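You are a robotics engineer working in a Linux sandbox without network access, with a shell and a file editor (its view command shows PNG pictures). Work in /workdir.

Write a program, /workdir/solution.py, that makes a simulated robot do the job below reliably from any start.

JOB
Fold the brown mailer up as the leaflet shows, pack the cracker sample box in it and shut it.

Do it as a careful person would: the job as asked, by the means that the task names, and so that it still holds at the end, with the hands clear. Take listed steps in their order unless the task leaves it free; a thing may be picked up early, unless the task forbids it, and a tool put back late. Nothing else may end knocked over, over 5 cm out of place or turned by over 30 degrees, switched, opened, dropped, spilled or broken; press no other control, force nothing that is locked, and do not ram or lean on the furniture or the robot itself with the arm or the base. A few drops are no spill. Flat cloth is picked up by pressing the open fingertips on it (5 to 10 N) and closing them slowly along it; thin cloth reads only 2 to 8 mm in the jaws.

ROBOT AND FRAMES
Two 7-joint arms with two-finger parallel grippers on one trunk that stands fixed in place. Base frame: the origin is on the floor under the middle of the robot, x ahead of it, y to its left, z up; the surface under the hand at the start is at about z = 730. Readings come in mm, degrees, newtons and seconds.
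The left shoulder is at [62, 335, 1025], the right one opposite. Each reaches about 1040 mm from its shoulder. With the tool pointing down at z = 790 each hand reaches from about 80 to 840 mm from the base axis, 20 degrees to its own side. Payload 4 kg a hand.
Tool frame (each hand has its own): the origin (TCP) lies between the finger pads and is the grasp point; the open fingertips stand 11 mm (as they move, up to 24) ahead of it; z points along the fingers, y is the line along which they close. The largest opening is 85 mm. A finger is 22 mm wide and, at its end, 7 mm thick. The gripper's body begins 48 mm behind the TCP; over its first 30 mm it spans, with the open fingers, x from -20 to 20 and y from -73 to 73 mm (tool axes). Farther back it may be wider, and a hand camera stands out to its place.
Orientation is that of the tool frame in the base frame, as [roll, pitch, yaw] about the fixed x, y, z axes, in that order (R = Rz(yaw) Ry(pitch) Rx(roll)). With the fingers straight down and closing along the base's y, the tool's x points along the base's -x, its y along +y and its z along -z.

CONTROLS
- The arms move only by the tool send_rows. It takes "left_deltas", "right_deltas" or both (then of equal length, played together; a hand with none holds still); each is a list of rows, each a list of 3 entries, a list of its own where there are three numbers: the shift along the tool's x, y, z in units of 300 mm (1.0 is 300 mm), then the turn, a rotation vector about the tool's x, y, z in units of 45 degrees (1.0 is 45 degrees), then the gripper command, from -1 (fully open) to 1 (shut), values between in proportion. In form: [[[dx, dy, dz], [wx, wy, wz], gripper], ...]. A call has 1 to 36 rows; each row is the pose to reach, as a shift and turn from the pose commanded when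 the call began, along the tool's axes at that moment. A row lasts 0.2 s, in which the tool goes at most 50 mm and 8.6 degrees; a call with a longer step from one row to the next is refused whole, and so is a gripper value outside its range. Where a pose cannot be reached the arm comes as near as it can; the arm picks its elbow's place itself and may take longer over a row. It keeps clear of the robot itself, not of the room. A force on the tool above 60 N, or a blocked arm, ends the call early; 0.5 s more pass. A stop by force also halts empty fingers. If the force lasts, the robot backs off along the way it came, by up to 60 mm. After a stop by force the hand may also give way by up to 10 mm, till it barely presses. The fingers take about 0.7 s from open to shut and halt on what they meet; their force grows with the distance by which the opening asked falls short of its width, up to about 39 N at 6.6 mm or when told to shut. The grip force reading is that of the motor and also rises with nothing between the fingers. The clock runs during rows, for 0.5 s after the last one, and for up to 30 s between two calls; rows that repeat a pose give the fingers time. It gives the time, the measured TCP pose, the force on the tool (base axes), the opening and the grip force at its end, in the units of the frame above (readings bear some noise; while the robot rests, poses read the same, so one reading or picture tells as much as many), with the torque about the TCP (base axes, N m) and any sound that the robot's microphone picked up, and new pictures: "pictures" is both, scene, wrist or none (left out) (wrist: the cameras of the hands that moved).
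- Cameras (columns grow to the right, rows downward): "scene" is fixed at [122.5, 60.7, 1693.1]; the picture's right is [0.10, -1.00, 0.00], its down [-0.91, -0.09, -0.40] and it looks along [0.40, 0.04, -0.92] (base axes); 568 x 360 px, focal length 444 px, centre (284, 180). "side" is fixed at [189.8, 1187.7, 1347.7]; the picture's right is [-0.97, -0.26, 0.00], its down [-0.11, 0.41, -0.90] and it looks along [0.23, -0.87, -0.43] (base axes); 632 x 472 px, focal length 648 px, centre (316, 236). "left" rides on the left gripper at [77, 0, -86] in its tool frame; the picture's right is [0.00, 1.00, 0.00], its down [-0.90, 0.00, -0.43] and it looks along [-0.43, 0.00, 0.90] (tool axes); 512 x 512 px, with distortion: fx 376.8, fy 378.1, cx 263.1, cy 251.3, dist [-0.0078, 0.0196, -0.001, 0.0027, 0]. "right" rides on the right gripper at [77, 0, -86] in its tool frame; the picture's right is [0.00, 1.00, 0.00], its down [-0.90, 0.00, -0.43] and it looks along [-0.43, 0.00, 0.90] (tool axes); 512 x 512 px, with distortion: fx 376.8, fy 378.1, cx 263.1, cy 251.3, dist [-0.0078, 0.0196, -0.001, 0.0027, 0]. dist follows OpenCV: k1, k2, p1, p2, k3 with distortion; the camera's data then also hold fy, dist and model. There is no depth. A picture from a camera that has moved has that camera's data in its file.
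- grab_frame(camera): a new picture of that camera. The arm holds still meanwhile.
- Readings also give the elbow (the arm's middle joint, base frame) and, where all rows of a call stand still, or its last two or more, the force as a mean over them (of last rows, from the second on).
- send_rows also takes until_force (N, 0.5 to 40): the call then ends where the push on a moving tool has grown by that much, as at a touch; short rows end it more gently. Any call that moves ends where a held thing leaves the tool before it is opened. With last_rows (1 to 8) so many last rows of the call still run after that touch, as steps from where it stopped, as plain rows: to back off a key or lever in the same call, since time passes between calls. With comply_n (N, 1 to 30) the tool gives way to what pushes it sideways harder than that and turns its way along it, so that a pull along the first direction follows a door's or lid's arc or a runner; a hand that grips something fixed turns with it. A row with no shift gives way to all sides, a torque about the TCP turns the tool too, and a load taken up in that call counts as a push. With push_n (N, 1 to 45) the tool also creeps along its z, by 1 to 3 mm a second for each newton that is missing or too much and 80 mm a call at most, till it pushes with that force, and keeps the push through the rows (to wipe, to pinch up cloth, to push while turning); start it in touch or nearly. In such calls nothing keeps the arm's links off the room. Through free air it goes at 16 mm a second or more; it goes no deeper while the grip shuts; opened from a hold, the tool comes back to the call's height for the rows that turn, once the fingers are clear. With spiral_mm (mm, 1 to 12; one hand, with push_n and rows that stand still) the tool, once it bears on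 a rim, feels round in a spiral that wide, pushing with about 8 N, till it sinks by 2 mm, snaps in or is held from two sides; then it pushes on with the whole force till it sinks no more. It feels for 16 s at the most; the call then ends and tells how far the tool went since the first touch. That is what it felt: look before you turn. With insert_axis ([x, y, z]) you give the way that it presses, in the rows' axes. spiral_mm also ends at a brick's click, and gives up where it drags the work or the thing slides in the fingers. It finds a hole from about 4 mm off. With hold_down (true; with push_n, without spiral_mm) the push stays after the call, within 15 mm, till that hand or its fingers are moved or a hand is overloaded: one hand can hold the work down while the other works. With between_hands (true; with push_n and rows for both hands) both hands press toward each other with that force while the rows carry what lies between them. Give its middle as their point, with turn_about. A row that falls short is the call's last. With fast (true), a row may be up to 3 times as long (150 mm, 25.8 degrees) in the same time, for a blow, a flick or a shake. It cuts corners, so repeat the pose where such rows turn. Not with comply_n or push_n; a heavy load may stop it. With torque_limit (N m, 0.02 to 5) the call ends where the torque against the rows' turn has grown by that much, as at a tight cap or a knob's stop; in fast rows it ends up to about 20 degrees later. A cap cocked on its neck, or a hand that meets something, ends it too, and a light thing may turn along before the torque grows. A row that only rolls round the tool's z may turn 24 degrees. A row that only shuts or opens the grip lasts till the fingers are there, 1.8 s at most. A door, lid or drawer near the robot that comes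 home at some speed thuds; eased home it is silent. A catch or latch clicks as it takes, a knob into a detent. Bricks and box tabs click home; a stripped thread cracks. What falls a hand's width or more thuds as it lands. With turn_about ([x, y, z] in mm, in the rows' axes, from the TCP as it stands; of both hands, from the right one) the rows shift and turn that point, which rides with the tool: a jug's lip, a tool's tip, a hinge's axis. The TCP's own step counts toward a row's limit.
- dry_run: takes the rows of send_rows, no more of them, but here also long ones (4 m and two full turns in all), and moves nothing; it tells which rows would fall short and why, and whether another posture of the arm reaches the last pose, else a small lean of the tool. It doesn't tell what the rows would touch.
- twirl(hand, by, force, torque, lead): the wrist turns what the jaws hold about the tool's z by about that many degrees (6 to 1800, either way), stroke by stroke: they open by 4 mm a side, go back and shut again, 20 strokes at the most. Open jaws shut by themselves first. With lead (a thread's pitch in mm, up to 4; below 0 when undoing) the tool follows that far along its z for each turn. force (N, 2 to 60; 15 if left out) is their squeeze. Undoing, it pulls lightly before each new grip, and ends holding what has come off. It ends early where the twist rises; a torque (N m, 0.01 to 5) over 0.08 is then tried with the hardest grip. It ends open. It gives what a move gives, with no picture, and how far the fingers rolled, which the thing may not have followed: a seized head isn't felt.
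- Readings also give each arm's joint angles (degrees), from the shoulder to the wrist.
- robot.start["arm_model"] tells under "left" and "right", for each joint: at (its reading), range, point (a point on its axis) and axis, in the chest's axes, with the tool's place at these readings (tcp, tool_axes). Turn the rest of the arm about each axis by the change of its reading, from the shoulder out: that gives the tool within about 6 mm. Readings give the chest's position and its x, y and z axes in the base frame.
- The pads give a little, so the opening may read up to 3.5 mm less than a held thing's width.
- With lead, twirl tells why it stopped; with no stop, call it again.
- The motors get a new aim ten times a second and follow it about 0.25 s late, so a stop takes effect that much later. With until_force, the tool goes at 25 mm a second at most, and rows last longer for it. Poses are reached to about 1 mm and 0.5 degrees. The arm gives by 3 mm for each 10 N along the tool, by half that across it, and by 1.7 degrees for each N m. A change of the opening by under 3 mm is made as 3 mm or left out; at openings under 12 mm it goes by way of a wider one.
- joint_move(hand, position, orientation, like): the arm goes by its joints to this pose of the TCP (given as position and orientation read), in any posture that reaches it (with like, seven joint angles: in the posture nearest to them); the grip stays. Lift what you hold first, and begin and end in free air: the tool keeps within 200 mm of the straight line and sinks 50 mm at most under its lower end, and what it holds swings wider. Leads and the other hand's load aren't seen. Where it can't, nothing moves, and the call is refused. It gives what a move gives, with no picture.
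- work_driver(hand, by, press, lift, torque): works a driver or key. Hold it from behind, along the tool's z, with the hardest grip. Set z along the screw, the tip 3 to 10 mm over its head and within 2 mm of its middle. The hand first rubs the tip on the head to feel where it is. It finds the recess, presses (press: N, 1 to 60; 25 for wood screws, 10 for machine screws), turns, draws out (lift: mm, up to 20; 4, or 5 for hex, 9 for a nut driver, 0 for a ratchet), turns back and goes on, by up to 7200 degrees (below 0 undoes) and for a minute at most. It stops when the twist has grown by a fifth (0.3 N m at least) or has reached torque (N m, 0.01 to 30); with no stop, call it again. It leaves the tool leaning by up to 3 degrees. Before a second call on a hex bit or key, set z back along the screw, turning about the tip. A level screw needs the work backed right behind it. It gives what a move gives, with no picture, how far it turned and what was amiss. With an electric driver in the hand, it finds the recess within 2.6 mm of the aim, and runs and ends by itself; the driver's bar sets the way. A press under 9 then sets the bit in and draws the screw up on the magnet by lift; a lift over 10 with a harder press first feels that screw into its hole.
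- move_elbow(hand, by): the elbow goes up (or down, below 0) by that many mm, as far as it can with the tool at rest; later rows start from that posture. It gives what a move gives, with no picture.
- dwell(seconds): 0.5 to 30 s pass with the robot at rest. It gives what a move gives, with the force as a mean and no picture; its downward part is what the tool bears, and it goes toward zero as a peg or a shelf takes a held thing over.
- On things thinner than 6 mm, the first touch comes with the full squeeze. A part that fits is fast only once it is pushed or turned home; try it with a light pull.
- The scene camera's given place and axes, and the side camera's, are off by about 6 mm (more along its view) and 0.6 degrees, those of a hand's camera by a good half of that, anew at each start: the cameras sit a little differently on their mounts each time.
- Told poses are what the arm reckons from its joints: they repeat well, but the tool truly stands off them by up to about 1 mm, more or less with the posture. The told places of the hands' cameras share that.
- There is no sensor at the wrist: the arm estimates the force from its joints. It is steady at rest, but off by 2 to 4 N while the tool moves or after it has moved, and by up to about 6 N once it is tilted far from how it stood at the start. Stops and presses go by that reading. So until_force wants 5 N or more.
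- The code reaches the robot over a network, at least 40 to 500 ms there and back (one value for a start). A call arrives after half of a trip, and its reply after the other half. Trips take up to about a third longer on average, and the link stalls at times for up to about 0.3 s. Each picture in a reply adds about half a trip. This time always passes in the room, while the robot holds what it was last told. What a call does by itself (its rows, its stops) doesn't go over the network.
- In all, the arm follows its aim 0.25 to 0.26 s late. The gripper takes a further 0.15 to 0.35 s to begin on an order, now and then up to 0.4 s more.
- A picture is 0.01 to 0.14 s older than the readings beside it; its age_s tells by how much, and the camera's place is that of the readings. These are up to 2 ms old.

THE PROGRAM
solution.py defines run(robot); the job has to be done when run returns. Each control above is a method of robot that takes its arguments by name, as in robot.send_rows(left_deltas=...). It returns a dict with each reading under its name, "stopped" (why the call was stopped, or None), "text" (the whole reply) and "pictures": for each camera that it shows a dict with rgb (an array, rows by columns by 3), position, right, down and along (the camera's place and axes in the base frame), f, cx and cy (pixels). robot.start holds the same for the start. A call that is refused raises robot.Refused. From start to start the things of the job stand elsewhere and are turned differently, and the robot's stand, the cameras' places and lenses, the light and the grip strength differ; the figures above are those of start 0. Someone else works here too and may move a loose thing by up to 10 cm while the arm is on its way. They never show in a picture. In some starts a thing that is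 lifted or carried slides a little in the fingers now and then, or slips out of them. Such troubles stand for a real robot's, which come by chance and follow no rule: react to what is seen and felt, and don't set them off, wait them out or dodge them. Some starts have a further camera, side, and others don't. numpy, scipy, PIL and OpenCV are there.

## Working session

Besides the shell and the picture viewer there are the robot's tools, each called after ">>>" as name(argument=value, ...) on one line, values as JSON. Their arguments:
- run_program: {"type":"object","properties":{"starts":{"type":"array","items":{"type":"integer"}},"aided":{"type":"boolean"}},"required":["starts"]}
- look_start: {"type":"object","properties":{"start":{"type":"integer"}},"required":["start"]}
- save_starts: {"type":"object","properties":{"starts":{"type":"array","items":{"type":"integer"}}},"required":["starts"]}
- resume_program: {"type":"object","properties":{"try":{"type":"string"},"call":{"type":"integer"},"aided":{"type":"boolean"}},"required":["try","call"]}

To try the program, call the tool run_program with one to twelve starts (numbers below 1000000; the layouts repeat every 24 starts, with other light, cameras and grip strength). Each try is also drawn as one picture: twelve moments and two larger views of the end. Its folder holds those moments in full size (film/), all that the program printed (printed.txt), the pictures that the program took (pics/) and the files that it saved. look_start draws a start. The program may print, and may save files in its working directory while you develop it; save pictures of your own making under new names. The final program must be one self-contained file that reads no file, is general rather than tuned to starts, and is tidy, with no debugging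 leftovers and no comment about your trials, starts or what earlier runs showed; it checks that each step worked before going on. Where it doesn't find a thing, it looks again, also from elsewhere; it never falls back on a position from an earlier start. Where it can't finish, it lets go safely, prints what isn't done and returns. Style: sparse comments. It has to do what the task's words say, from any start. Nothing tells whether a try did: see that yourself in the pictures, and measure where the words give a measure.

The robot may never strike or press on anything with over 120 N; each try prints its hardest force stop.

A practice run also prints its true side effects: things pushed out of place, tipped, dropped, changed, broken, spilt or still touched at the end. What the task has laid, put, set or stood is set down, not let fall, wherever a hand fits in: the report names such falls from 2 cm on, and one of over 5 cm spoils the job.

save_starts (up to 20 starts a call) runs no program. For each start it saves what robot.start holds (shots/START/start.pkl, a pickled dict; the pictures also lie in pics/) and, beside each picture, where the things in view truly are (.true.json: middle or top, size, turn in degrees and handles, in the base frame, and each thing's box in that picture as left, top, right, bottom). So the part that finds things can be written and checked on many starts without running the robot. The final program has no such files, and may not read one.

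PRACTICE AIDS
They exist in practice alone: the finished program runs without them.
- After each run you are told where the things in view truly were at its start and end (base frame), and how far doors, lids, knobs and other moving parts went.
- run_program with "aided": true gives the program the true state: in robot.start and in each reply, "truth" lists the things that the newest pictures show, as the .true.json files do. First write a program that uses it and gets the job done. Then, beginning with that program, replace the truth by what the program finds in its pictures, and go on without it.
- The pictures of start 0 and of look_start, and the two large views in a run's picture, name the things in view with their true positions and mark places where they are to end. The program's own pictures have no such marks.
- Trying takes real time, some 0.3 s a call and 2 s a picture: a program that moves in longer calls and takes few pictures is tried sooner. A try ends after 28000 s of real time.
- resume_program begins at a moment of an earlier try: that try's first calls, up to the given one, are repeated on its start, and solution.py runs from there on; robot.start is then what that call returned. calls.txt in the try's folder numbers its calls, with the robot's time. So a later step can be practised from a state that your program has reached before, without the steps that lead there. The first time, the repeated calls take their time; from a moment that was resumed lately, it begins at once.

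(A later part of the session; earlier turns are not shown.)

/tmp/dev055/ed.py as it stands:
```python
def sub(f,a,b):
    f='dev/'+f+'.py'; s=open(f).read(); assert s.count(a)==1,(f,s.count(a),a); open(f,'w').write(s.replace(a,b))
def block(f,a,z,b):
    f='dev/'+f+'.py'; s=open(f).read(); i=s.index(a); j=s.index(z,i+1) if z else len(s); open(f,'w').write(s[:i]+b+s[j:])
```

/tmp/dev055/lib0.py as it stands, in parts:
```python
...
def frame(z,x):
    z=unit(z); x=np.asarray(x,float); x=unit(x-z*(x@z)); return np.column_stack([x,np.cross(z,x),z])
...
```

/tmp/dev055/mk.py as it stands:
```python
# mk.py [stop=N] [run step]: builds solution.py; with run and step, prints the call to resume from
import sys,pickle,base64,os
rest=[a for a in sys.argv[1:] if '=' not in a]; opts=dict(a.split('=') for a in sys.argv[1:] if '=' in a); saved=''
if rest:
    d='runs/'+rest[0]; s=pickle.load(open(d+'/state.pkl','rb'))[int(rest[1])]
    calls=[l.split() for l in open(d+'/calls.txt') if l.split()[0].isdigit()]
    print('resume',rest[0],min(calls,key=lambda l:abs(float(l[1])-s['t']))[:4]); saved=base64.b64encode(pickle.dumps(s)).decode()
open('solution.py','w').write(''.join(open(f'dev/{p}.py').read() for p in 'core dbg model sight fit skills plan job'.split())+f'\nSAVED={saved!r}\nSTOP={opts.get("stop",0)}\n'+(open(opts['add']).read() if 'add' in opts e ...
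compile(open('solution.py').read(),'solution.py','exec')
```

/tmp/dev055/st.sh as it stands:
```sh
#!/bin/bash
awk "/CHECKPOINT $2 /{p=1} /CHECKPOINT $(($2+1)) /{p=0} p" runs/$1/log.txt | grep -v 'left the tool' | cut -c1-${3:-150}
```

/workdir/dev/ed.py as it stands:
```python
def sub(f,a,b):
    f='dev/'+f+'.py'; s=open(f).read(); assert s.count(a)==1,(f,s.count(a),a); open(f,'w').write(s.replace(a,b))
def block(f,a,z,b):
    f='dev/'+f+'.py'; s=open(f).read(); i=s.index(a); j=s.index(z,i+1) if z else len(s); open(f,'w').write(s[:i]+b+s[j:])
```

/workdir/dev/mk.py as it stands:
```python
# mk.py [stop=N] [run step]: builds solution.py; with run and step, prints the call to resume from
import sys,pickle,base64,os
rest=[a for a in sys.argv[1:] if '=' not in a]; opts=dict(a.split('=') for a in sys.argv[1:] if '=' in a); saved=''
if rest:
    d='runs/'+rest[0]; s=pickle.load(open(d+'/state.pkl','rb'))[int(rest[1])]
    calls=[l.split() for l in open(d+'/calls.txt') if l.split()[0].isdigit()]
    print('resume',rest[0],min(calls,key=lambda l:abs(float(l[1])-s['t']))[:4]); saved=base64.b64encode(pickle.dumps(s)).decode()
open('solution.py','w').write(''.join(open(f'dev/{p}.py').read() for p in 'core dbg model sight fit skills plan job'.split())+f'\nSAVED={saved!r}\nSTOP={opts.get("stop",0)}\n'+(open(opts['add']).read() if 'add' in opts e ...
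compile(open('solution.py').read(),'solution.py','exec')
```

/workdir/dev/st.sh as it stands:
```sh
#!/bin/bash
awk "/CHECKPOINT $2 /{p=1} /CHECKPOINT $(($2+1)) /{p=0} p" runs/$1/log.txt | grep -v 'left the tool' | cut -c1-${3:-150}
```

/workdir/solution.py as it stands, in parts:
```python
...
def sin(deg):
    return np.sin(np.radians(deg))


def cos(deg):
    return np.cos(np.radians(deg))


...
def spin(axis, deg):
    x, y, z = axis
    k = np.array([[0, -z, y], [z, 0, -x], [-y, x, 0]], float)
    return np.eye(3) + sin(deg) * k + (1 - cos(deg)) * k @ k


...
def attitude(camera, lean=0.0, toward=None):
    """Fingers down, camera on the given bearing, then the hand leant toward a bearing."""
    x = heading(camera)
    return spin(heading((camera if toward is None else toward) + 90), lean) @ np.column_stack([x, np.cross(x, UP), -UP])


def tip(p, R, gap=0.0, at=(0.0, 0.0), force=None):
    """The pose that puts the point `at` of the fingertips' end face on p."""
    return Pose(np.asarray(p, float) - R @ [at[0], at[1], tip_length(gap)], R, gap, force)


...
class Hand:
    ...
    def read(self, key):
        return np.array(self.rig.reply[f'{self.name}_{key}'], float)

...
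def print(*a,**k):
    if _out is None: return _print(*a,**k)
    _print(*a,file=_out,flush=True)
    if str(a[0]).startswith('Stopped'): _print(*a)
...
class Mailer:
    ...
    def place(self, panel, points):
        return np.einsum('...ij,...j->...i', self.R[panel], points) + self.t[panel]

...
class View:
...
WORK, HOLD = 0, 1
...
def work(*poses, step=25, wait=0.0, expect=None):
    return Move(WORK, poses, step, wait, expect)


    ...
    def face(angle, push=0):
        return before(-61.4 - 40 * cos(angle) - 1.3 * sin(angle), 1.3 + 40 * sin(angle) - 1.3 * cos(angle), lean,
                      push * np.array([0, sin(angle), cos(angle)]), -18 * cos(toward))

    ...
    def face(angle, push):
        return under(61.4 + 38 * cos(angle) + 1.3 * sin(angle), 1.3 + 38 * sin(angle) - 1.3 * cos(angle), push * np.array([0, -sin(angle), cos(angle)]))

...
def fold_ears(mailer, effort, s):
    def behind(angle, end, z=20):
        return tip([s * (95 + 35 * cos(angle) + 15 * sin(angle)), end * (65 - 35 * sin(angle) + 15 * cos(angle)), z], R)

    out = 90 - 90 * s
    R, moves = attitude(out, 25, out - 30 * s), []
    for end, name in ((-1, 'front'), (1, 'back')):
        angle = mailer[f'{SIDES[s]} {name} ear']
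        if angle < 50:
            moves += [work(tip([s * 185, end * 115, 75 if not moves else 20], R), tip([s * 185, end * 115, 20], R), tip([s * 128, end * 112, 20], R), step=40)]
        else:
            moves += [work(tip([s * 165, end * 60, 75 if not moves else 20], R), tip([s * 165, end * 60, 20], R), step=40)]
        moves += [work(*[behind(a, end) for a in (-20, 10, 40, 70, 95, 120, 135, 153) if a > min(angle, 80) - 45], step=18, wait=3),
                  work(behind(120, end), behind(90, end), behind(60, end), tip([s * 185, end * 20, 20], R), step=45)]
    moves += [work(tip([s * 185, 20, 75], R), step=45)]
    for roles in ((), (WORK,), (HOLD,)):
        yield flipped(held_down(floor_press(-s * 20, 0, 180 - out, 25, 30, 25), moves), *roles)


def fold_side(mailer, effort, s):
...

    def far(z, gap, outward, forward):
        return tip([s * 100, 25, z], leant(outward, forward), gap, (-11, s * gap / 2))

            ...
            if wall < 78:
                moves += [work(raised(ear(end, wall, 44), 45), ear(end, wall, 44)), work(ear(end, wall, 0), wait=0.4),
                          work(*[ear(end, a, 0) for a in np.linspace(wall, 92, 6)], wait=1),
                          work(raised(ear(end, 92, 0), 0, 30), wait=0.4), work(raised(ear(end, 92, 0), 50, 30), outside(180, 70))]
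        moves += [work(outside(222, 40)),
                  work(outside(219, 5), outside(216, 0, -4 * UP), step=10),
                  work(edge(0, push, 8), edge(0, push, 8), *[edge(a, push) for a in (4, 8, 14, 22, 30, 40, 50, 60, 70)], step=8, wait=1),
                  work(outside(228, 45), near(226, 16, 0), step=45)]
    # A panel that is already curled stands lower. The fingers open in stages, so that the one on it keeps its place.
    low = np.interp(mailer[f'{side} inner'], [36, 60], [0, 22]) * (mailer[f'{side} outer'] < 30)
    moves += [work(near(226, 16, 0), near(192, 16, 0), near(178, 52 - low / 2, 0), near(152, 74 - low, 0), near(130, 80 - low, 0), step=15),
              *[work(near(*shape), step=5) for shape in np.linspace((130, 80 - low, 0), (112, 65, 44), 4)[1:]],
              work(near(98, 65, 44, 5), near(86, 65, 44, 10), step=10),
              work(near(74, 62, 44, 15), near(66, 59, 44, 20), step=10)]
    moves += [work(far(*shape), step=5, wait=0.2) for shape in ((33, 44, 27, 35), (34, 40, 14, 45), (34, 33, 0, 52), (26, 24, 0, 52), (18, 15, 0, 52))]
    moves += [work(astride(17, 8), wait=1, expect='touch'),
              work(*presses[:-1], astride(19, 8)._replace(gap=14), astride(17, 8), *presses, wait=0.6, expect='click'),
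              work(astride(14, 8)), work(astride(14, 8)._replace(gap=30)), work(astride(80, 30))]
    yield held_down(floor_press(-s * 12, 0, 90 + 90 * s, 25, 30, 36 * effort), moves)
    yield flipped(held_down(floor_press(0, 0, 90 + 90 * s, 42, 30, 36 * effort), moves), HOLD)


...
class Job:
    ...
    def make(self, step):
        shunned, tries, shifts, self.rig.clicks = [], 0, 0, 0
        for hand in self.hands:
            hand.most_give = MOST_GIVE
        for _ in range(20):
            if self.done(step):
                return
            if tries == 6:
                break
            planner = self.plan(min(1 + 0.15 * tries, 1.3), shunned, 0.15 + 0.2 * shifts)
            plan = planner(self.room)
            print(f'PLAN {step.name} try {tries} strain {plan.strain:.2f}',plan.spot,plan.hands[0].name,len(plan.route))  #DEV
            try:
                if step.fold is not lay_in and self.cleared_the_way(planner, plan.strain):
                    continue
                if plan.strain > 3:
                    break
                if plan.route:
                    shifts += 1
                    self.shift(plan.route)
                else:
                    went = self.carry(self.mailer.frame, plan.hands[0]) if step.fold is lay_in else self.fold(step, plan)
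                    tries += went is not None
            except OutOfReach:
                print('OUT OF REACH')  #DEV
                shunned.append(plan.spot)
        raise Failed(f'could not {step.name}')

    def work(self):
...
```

```bash
cd /workdir && for a in "1264 5" "1264 6" "1340 5" "1340 6" "1374 6"; do set -- $a; echo == $a; dev/st.sh 063_start$1 $2 110 | grep -A11 -E "s . -?22[0-9] 3[0-9] 1[0-9] " ; done; dev/st.sh 063_start1374 5 110 | grep -E "lw=|PLAN|ABORT"; dev/st.sh 063_start1374 6 110 | grep -B2 -E "lw=|PLAN|ABORT"; grep -n "lw=" runs/063_start1374/log.txt | head -3
```

```text
== 1264 5
  387s r 226 37 16 d1 g0.0/19 F -3 1 -1 | rt=1 ri=30 | -2 1 0 
  390s r 131 37 80 d1 g0.0/18 F 0 3 -1 | ro=38 rt=12 ri=60 | -2 1 0 
  391s r 130 37 71 d1 g14.8/0 F -2 1 1 | ri=70 | -2 1 0 
  392s r 130 37 61 d1 g30.0/0 F -3 2 -1 | ro=36 ri=81 | -2 1 0 
  393s r 130 37 51 d1 g44.0/0 F -2 3 -2 | ri=92 | -2 1 0 
  394s r 106 37 53 d2 g44.8/2 F -1 2 -1 | ro=57 ri=95 | -2 1 0 
  396s r 86 34 48 d2 g45.2/2 F 0 0 0 | B=81 rfe=89 rbe=88 ro=82 rt=8 ri=92 | -2 1 0 
  398s r 84 34 49 d1 g44.4/1 F -3 0 0 | ri=98 | -2 1 0 
  399s r 83 34 47 d1 g39.6/0 F -3 0 -1 | ro=85 rt=10 ri=109 | -2 1 0 
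  400s r 83 32 44 d1 g34.0/0 F -3 -1 1 | ro=88 ri=123 | -2 1 0 
  401s r 86 32 37 d3 g24.4/2 F -6 0 4 | rbe=90 ro=90 rt=16 ri=133 | -2 1 0 
  402s r 89 32 31 d5 g16.4/4 F -8 0 4 | B=83 rt=38 ri=127 | -2 1 0 
== 1264 6
  459s l -225 36 16 d1 g0.0/18 F 0 -1 1 | lt=0 li=31 | 2 2 1 
  463s l -130 36 80 d0 g0.0/18 F -2 0 2 | lbe=84 lo=42 lt=10 li=59 | 2 2 1 
  464s l -130 36 70 d0 g14.8/0 F -3 2 3 | li=70 | 2 2 1 
  466s l -129 36 61 d0 g28.8/0 F -1 2 4 | lo=39 li=82 | 2 2 1 
  468s l -128 36 51 d1 g44.0/0 F -2 3 2 | lo=33 li=97 | 2 2 1 
  470s l -104 36 52 d1 g43.6/0 F -3 3 4 | lfe=87 lbe=86 lo=61 li=94 | 4 2 -0 
  471s l -86 36 49 d1 g44.8/2 F -5 3 3 | lo=78 lt=8 | 4 2 -0 
  472s l -82 33 49 d1 g44.4/1 F -2 1 3 | lfe=89 lbe=89 lo=83 li=98 | 4 2 -0 
  474s l -82 33 47 d1 g40.4/0 F 0 5 3 | li=110 | 4 2 -0 
  476s l -83 31 43 d1 g33.6/1 F 0 4 3 | lo=86 li=126 | 4 2 -0 
  477s l -86 33 36 d2 g24.0/2 F 3 4 4 | lo=90 lt=10 li=141 | 4 2 -0 
  479s l -87 33 31 d6 g17.2/4 F 7 6 7 | lt=31 li=132 | 4 2 -0 
== 1340 5
  432s r 227 36 16 d1 g0.0/33 F -2 -1 0 | rt=1 ri=32 | -2 1 0 
  435s r 131 36 80 d1 g0.0/32 F 0 -3 0 | ro=36 rt=11 ri=64 | -2 1 0 
  437s r 130 36 70 d1 g14.8/0 F -2 -2 2 | ri=73 | -2 1 0 
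  438s r 130 36 61 d1 g30.0/0 F -1 0 2 | ri=83 | -2 1 0 
  439s r 130 37 51 d1 g44.0/0 F -2 -1 1 | ro=32 ri=94 | -2 1 0 
  441s r 105 36 52 d1 g44.0/0 F 0 -1 1 | ro=55 | -4 1 1 
  442s r 87 37 50 d3 g44.8/2 F 1 -1 3 | B=78 rfe=89 rbe=86 ro=78 rt=8 | -4 1 1 
  443s r 84 34 49 d1 g44.0/0 F -1 -1 0 | ro=82 ri=99 | -4 1 1 
  445s r 82 34 49 d3 g40.0/1 F 0 0 5 | rbe=91 ro=85 ri=106 | -4 1 1 
  446s r 82 33 45 d3 g33.6/1 F -4 1 2 | B=80 rbe=89 ro=88 ri=123 | -4 1 1 
  447s r 85 33 39 d5 g24.8/2 F -7 0 6 | ro=90 rt=16 ri=130 | -4 1 1 
  448s r 87 33 34 d9 g18.4/12 F -7 -2 10 | rt=34 ri=127 | -4 1 1 
== 1340 6
  543s l -226 36 17 d1 g0.0/33 F 0 -1 3 | lt=1 li=26 | 4 1 0 
  546s l -131 37 82 d2 g0.0/32 F -3 1 3 | lbe=82 lo=37 lt=14 li=57 | 5 1 0 
  548s l -130 36 71 d0 g14.8/0 F -3 1 4 | lo=35 li=71 | 5 1 0 
  550s l -130 36 61 d1 g28.8/0 F -1 1 2 | lo=33 li=82 | 5 1 0 
  552s l -129 36 51 d0 g44.0/0 F -2 2 2 | lbe=80 lo=30 lt=11 li=96 | 5 1 0 
  553s l -116 40 60 d15 g45.2/5 F -14 -3 14 | lbe=83 lo=41 li=89 | 7 2 -0 
  557s l -86 36 49 d2 g44.0/1 F 0 3 5 | lfe=89 lbe=89 lo=86 lt=9 | 9 2 -1 
  559s l -83 33 49 d1 g44.0/0 F 1 2 4 | lo=89 li=96 | 9 2 -1 
  560s l -83 33 48 d2 g40.4/0 F 0 2 3 | li=111 | 9 2 -1 
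  561s l -82 31 44 d2 g33.6/1 F 2 3 2 | lt=11 li=127 | 8 2 -1 
  562s l -84 31 38 d5 g24.4/3 F 5 4 4 | lt=14 li=139 | 8 2 -1 
  565s l -85 31 33 d10 g16.4/4 F 6 2 6 | lo=91 lt=36 li=131 | 7 2 -1 
== 1374 6
  548s l -226 36 17 d1 g0.0/25 F 0 -1 -1 | lt=1 li=30 | 2 2 -0 
  552s l -130 36 79 d1 g0.0/25 F -2 -2 -1 | lo=38 lt=12 li=61 | 2 2 -0 
  554s l -130 36 69 d1 g14.8/0 F -2 0 0 | li=72 | 2 2 -0 
  556s l -130 36 60 d1 g28.8/0 F -1 0 0 | lo=36 li=84 | 2 2 -0 
  558s l -129 36 50 d0 g44.0/0 F -1 0 0 | lo=33 li=97 | 2 2 -0 
  559s l -105 36 52 d1 g44.4/2 F -3 0 -1 | lbe=86 lo=56 lt=9 li=99 | 2 2 -0 
  561s l -86 36 48 d1 g44.8/2 F -3 0 2 | lfe=89 lbe=89 lo=80 li=95 | 2 2 -0 
  562s l -84 33 48 d1 g44.0/1 F -1 -1 1 | lo=84 li=100 | 2 2 -0 
  564s l -83 33 46 d1 g40.0/0 F 0 0 2 | li=112 | 2 2 -0 
  566s l -84 32 42 d1 g33.6/0 F 0 0 2 | lo=86 li=126 | 2 2 -0 
  567s l -86 32 36 d2 g24.0/2 F 4 1 5 | lo=90 li=140 | 2 2 -0 
  569s l -88 32 31 d6 g17.2/6 F 5 -2 10 | lt=32 li=132 | 2 2 -0 
PLAN roll the right wall over and lock it try 0 strain 0.27 [550.  30. -90.] right 1
MEASURE 428s [548.7  30.7 -89.5] 0.84 err -0.3 1.3 -0.5 lw=41(0) ro=0 ri=-0
PLAN roll the right wall over and lock it try 0 strain 0.05 [548.7  30.7 -89.5] right 0
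MEASURE 516s [549.1  33.8 -88.6] 0.78 err -1.2 0.9 -0.4 lw=41(0) ro=90 ri=100(94)
CHECKPOINT 6 516.3 [array([  4,  13,  -1,  91, -11,  62, -91]), array([ 48,  18,  46,  90, -26,  66, -85])]
PLAN roll the left wall over and lock it try 0 strain 0.01 [549.1  33.8 -88.6] left 0
--
UNWIND left [ -36   24  -62   90 -163  -63   64]
    to [ 51  20  63  93 -33  70 -70]
MEASURE 606s [546.3  31.2 -88.7] 0.71 err -0.8 3.7 -0.3 lo=90 li=100(94) lw=41(0)
126:  370s r -72 35 20 d2 g0.0/25 F -3 -1 0 | B=75 lbe=148 lw=76 | 14 -10 3 
127:  372s r -185 21 20 d1 g0.0/25 F 2 1 0 | lbe=84 lw=41 | 14 -10 3 
131:MEASURE 382s [466.3 161.6  93.3] 0.83 err 0.3 -1.7 -0.3 lfe=84 lbe=84 lw=41(0)
```

```bash
cd /workdir && for s in 1293 1301 1409 1426 1443; do dev/st.sh 063_start$s 5 150 | grep MEASURE | tail -6 | head -3 | cut -c35-; done; sed -n 108,131p runs/063_start1374/log.txt | cut -c1-130; cat dev/fit.py | sed -n 1,110p
```

```text
.93 err -0.3 0.4 0.4 ro=8 rt=12(0) ri=92(104)
.92 err -0.0 0.4 -0.3 ro=6 ri=92(100)
.93 err -0.1 0.2 -0.2 ro=6 ri=75(82)
] 0.94 err 1.4 0.8 0.4 ro=6 rt=12(0) ri=92(106)
] 0.88 err 1.4 -0.0 0.6 ro=6(2) rt=10(0) ri=79(94)
] 0.89 err 1.3 0.4 -0.2 rfe=69(83) ro=6(2) rt=10(0) ri=80(94)
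.89 err -0.2 0.3 0.3 ro=6 rt=12(0) ri=92(104)
.90 err 0.3 0.4 0.3 ro=6 ri=84(90)
.78 err 0.2 0.7 0.2 ro=6 ri=78(86)
] 0.84 err -0.8 1.0 -0.0 ro=8 rt=12(0) ri=92(104)
] 0.83 err -0.2 0.4 0.1 ro=6 ri=80(86)
] 0.84 err -0.3 0.6 0.2 ro=6 ri=81(88)
] 0.89 err -0.1 0.5 -0.4 ro=7 rt=12(0) ri=92(106)
] 0.87 err -0.9 -0.1 -0.4 ro=6 ri=82(90)
] 0.88 err -0.2 0.0 -0.3 ro=6 ri=80(88)
  316s l 128 113 20 d1 g0.0/24 F 1 1 -2 |  | 0 -1 -1 
  322s l 71 36 20 d1 g0.0/24 F 1 0 -3 | rbe=147 | 0 -1 -1 
  324s l 185 20 19 d1 g0.0/24 F -1 1 -1 | rbe=83 | 0 -1 -1 
  326s l 185 20 75 d1 g0.0/24 F 0 1 -2 |  | 0 -1 -1 
  328s r -11 1 80 d1 g27.6/0 F 2 0 0 |  | -1 0 -1 
MEASURE 333s [458.5 150.3  90.1] 0.85 err -0.3 -1.5 -0.1 lbe=-34(-20) rfe=84 rbe=83
  crackers [ 372.6 -165.2  163. ] 0.38 err [-0.1  0.  -2. ] 0
CHECKPOINT 4 333.4 [array([  8,   9,  23,  97, -15,  77, -71]), array([  24,   17,  -11,   85,   -6,   69, -122])]
PLAN turn the left ears in try 0 strain 0.00 [458.5 150.3  90.1] right 0
CHECK 339s [458.2 150.5  90.2] 0.62 err -0.1 -1.4 -0.4 
  341s l 10 1 79 d1 g30.4/0 F 0 1 -1 |  | 0 -1 -0 
  345s l 10 0 16 d0 g30.4/0 F 1 1 0 |  | 0 -1 -0 
  346s l 10 0 7 d12 g31.6/3 F 0 1 25 |  | 0 -1 -0 
CHECK 347s [458.6 150.2  90.1] 0.64 err 0.2 -1.0 -0.4 
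  353s r -128 -111 20 d1 g0.0/25 F 1 0 0 |  | 0 -1 -0 
  359s r -71 -35 21 d2 g0.0/25 F 0 1 2 | lfe=150 | 0 -1 -0 
  361s r -185 -20 20 d0 g0.0/25 F 1 1 1 | lfe=85 | 0 -1 -0 
  364s r -131 120 20 d8 g0.0/25 F -7 9 5 | B=86 lbe=-52 | 3 -4 1 
  370s r -72 35 20 d2 g0.0/25 F -3 -1 0 | B=75 lbe=148 lw=76 | 14 -10 3 
  372s r -185 21 20 d1 g0.0/25 F 2 1 0 | lbe=84 lw=41 | 14 -10 3 
  374s r -186 21 75 d1 g0.0/25 F 1 -1 0 |  | 14 -10 3 
   >> stopped in row 3 (left hand): the held thing left the tool; the commanded pose is now the measured one
  376s l 10 1 79 d1 g29.2/0 F -1 0 -2 |  | 12 -9 3 
MEASURE 382s [466.3 161.6  93.3] 0.83 err 0.3 -1.7 -0.3 lfe=84 lbe=84 lw=41(0)


def edge_marks(view, mailer, reach):
    """Where the picture shows the card's outline near the model's: edge rows, faces, normals and pixels; and how many were sought."""
    rim = mailer.rim()
    middle = view.project(rim)
    along = view.project(mailer.place(EDGES[:, 0].astype(int), EDGES[:, 1:4] + EDGES[:, 4:])) - middle
    normals = along[:, ::-1] * [1, -1] / (np.linalg.norm(along, axis=1, keepdims=True) + 1e-9)
    mask = mailer.silhouette(view)
    covered = [cv2.remap(mask, np.float32(middle[:, None] + s * np.c_[[3, 4, 5, 7]] * normals[:, None]), None, cv2.INTER_NEAREST).any(1)
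               for s in (1, -1)]
    normals *= np.where(covered[0], -1, 1)[:, None]
    faces = np.sign(((view.project(mailer.rim(face=1.0)) - middle) * normals).sum(1))
    steps = np.arange(-reach - 2, reach + 2.1, 0.5)
    pixels = view.project(mailer.rim(face=faces))[:, None] + steps[:, None] * normals[:, None]
    warmth = view.at('warmth', pixels)
    inner, outer = warmth[:, :-8], warmth[:, 8:]
    brown = view.at('brown', pixels)
    drop = np.nan_to_num((brown[:, 2:-6] - brown[:, 6:-2]) * (inner - outer > 0.3) * (inner > 0.4) * (inner < 1.3))
    best, rows = drop.argmax(1), np.arange(len(rim))
    window = brown[rows[:, None], best[:, None] + np.arange(9)]
    share = np.clip((window - window[:, -1:]) / np.maximum(window[:, :1] - window[:, -1:], 1e-3), 0, 1)
    found = pixels[rows, best] + normals * (share.sum(1, keepdims=True) - 0.5) / 2
    good = (covered[0] != covered[1]) & (drop.max(1) > 3)
    return (rows[good], faces[good], normals[good], found[good]), np.sum((covered[0] != covered[1]) & np.isfinite(warmth).all(1))


def fit(views, mailer, creases=(), mounts=(), reaches=(8, 4, 3)):
    """Fits the mailer's place, these creases and these camera mounts to the outline; also gives the share of it that agrees."""
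    names, first = ['x', 'y', 'yaw', *creases], mailer
    for reach in reaches:
        marks, sought = zip(*(edge_marks(view, mailer, reach) for view in views))

        def errors(values):
            trial = mailer.changed(dict(zip(names, values)))
            for mount, value in zip(mounts, values[len(names):].reshape(-1, 6)):
                mount[:] = value
            priors = [[(trial[name] - first[name]) / 20 for name in names]] + [mount / [2, 2, 2, 0.2, 0.2, 0.2] for mount in mounts]
            return np.concatenate([((view.project(trial.rim(rows, faces)) - found) * normals).sum(1)
                                   for view, (rows, faces, normals, found) in zip(views, marks)] + priors)

        values = np.concatenate([[mailer[name] for name in names], *mounts])
        values = least_squares(errors, values, bounds=(values - 2 * reach, values + 2 * reach), loss='cauchy', f_scale=reach / 4,
                               x_scale='jac', max_nfev=15, ftol=1e-4).x
        agreeing = np.sum(np.abs(errors(values)[:-len(values)]) < 2)
        mailer = mailer.changed(dict(zip(names, values)))
    return mailer, agreeing / max(sum(sought), 100)


def likeness(views, mailer):
    """The area on which the pictures show card where the model has it, less that on which they don't."""
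    return sum(np.vdot(view.card, np.float32(mailer.silhouette(view))) * (np.linalg.norm(view.position - mailer.frame.o) / view.focal[0]) ** 2
               for view in views)


def search_mailer(views, mailer, grid, allowed=True):
    """The place where these views show card at the mailer's panels and none on the table beside them."""
    card = np.vstack([mailer.place(i, 0.4 * outline.mean(0) + 0.6 * outline) for i, (_, _, _, outline) in enumerate(PANELS.values())
                      if np.ptp(outline[:, 0]) > 20] + [mailer.rim(slice(None, None, 12))])
    around = ground(mailer.frame.o, 340, 20).reshape(-1, 3)
    beside = around[np.abs(np.linalg.norm((around[:, None] - mailer.rim())[..., :2], axis=-1).min(1) - 35) < 20]
    beside = beside[np.linalg.norm((beside[:, None] - card)[..., :2], axis=-1).min(1) > 30]
    found = search(views, 'card', mailer.frame.local(np.vstack([card, beside])), np.r_[[1] * len(card), [-0.5] * len(beside)],
                   grid, range(0, 360, 5), allowed)
    mailer = max((mailer.moved(frame.spot) for frame, _ in found), key=partial(likeness, views))
    for size in 16, 16, 8, 8, 8, 4, 4:
        for step in size * np.diag([1, 1, 0.4]):
            mailer = max((mailer.moved(mailer.frame.spot + k * step) for k in (0, 1, -1)), key=partial(likeness, views))
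    return mailer


def scan(views, mailer, guess, creases):
    """Swings each crease in turn to its likeliest angle; one that the outline doesn't show stays as guessed."""
    for name, swings in product(creases, (range(-120, 121, 8), range(-6, 7, 2))):
        trials = [mailer.changed({name: mailer[name] + swing}) for swing in swings if -45 < mailer[name] + swing < 110]
        mailer = max((trial for trial in trials if trial.corners(name)[:, 2].min() > TABLE - 3), default=mailer,
                     key=lambda trial: likeness(views, trial) - 10 * abs(trial[name] - guess[name]))
    return mailer


def track(views, guesses, creases, on_table, sure=0.8):
    """The mailer as these views show it, and the share of its outline that they bear out."""
    def refined(guess):
        def settled(mailer):
            for _ in range(2):
                mailer, share = fit(views, scan(views, mailer, guess, creases), broad)
            return mailer, share

        first = fit(views, guess, broad)
        return max(settled(first[0]), settled(guess), key=lambda option: option[1]) if creases else first

    broad = [name for name in creases if name in BROAD]
    best = refined(guesses[0])
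    for (half, enough), guess in product(((380, sure), (650, sure - 0.2)), guesses):
        if best[1] < enough:
            grid = ground(guess.frame.o, half, 8)
            other = refined(search_mailer(views, guess, grid, on_table(grid)))
            best = other if other[1] > best[1] + 0.1 else best
    return best


def find(views, channel, points, weights, grid, allowed=True):
    frame, _ = search(views, channel, points, weights, grid, range(0, 360, 5), allowed)[0]
    return search(views, channel, points, weights, ground(frame.o, 1.5 * np.abs(points[:, :2]).max(), 2), frame.yaw + np.arange(-6, 7))[0]


def find_leaflet(views):
    """The leaflet's stand, known by its three rows of brown drawings on pale paper."""
    marks = []
    for x in (-133, 0, 133):
```

```bash
cd /workdir && grep -hE "s [lr] -?1[23][0-9] -?1[012][0-9] [12][0-9] d" runs/05[5-9]_*/log.txt runs/06[123]_*/log.txt | wc -l; grep -E "s [lr] -?1[23][0-9] -?1[012][0-9] [12][0-9] d" runs/05[5-9]_*/log.txt runs/06[123]_*/log.txt | grep -E "[fb]e=|d[3-9] " | cut -c6-130; grep -hoE "[lr][fb]e=-[0-9]+\(-20\)" runs/06[123]_*/log.txt | sort | uniq -c | sort -k2 | awk '{printf "%s:%s ",$2,$1}'
```

```text
255
055_start260/log.txt:  376s l -138 119 26 d13 g0.0/24 F -9 4 4 | B=92 lbe=-43 | 2 4 -1 
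056_start366/log.txt:  353s r -130 120 21 d7 g0.0/32 F -9 9 4 | B=86 lbe=-54 | 3 -4 1 
056_start538/log.txt:  419s l -137 118 26 d12 g0.0/26 F -7 9 4 | B=92 lbe=-45 | 0 1 -0 
058_start651/log.txt:  285s l 127 112 17 d3 g0.0/34 F 2 -1 0 |  | -2 -1 -0 
059_start391/log.txt:  268s r 135 121 25 d12 g0.0/22 F 9 9 5 | B=91 rbe=-47 | -1 2 -0 
059_start651/log.txt:  313s l 128 113 18 d3 g0.0/35 F 0 -1 1 |  | -2 0 -0 
061_start1079/log.txt:  390s r 129 111 19 d2 g0.0/21 F 0 -1 2 | rbe=-28 | -1 1 -0 
061_start1156/log.txt:  326s r 134 120 25 d11 g0.0/29 F 5 7 4 | B=93 rbe=-54 | 0 0 0 
061_start1212/log.txt:  358s r 130 112 19 d3 g0.0/32 F -2 0 0 |  | 0 1 -0 
062_start1340/log.txt:  337s l -129 -112 20 d1 g0.0/33 F 1 0 1 | lfe=-36 | 1 0 0 
062_start1374/log.txt:  355s r -131 121 21 d9 g0.0/23 F -5 9 3 | B=84 lbe=-53 | 3 -4 1 
063_start1264/log.txt:  243s r 135 120 24 d12 g0.0/19 F 5 9 3 | B=89 rbe=-46 | -1 0 0 
063_start1301/log.txt:  295s l -135 119 25 d11 g0.0/19 F -6 5 4 | B=89 lbe=-47 | 2 0 0 
063_start1374/log.txt:  364s r -131 120 20 d8 g0.0/25 F -7 9 5 | B=86 lbe=-52 | 3 -4 1 
lbe=-29(-20):2 lbe=-31(-20):3 lbe=-32(-20):2 lbe=-34(-20):3 lbe=-35(-20):2 lbe=-36(-20):2 lfe=-36(-20):10 lfe=-37(-20):4 lfe=-38(-20):16 rbe=-29(-20):2 rbe=-32(-20):2 rbe=-34(-20):1 rbe=-35(-20):2 rfe=-36(-20):6 rfe=-37(-20):4 rfe=-38(-20):12 
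```

```bash
cd /workdir && python3 - <<'E'
exec(open('dev/ed.py').read())
block('skills',"    # A panel that is already curled stands lower.","              work(near(74, 62","""    # One finger bends the inner panel over while the other gets behind the outer one; opening in stages keeps the first in place.
    curl = (mailer[f'{side} top'] + mailer[f'{side} inner']) * (mailer[f'{side} outer'] < 30)
    if curl < 65:
        moves += [work(near(226, 16, 0), near(186, 16, 0), face(12, 55, 0), face(26, 65, 0), face(37, 75, 0), step=15),
                  *[work(face(*shape), step=5) for shape in ((39, 83, 17), (41, 91, 34), (43, 99, 51))]]
    else:
        moves += [work(near(215, 48, 51), near(180, 47, 51), face(6, curl, 51, 0), face(12, 0, 51), face(28, 0, 51), face(43, 99, 51), step=12)]
    moves += [work(near(98, 65, 48, 5), near(86, 65, 44, 10), step=10),
""")
sub('skills',"""    def far(z, gap, outward, forward):""","""    def face(outer, inner, gap, bend=22):
        slope = outer + max(inner, curl + bend)
        return near(98.3 + 60 * cos(outer) + 40 * cos(slope), 1.3 + 60 * sin(outer) + 40 * sin(slope), gap)

    def far(z, gap, outward, forward):""")
sub('skills',"tip([s * 185, end * 115, 75 if not moves else 20], R), tip([s * 185, end * 115, 20], R), tip([s * 128, end * 112, 20], R)",
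"tip([s * 185, end * 122, 75 if not moves else 20], R), tip([s * 185, end * 122, 20], R), tip([s * 131, end * 124, 20], R)")
E
cat > dev/inj3.py <<'E'
# scratch: left wall, first try: old unstaged opening with a late gripper, cut short (to practise the recovery)
_fold_side=fold_side; _survey=Job.survey; INJ={'k':0}
def survey(self):
    _survey(self); K={(634,-165):1,(543,148):2,(601,-102):3,(370,137):4}
    INJ['k']=next((v for k,v in K.items() if np.linalg.norm(self.mailer.frame.o[:2]-k)<7),0); print('The injection:',INJ['k'])
Job.survey=survey
def fold_side(mailer,effort,s):
    def near(x,z,gap): return tip([s*x,25,z],spin([0,s,0],40)@attitude(90,0,-90),gap,(-11,-s*gap/2))
    for moves in _fold_side(mailer,effort,s):
        moves=list(moves)
        if effort==1 and s==-1 and INJ['k']:
            i=next(k for k,m in enumerate(moves) if m.role==WORK and m.poses[0].gap==17)
            if INJ['k']==4: moves[i:i+4]=[work(near(129,51,0),near(112,65,44),*moves[i+3].poses,step=10)]
            else:
                x,z=[(140,55),(125,52),(112,45)][INJ['k']-1]
                moves[i:-1]=[work(near(x,z,0),step=10,wait=1),work(near(190,45,0),near(190,100,0),step=20)]
        yield moves
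E
python3 dev/mk.py stop=7 add=dev/inj3.py; sed -i 's/if tries == 6:/if tries == 3:/' solution.py
```

```text
(no output)
```

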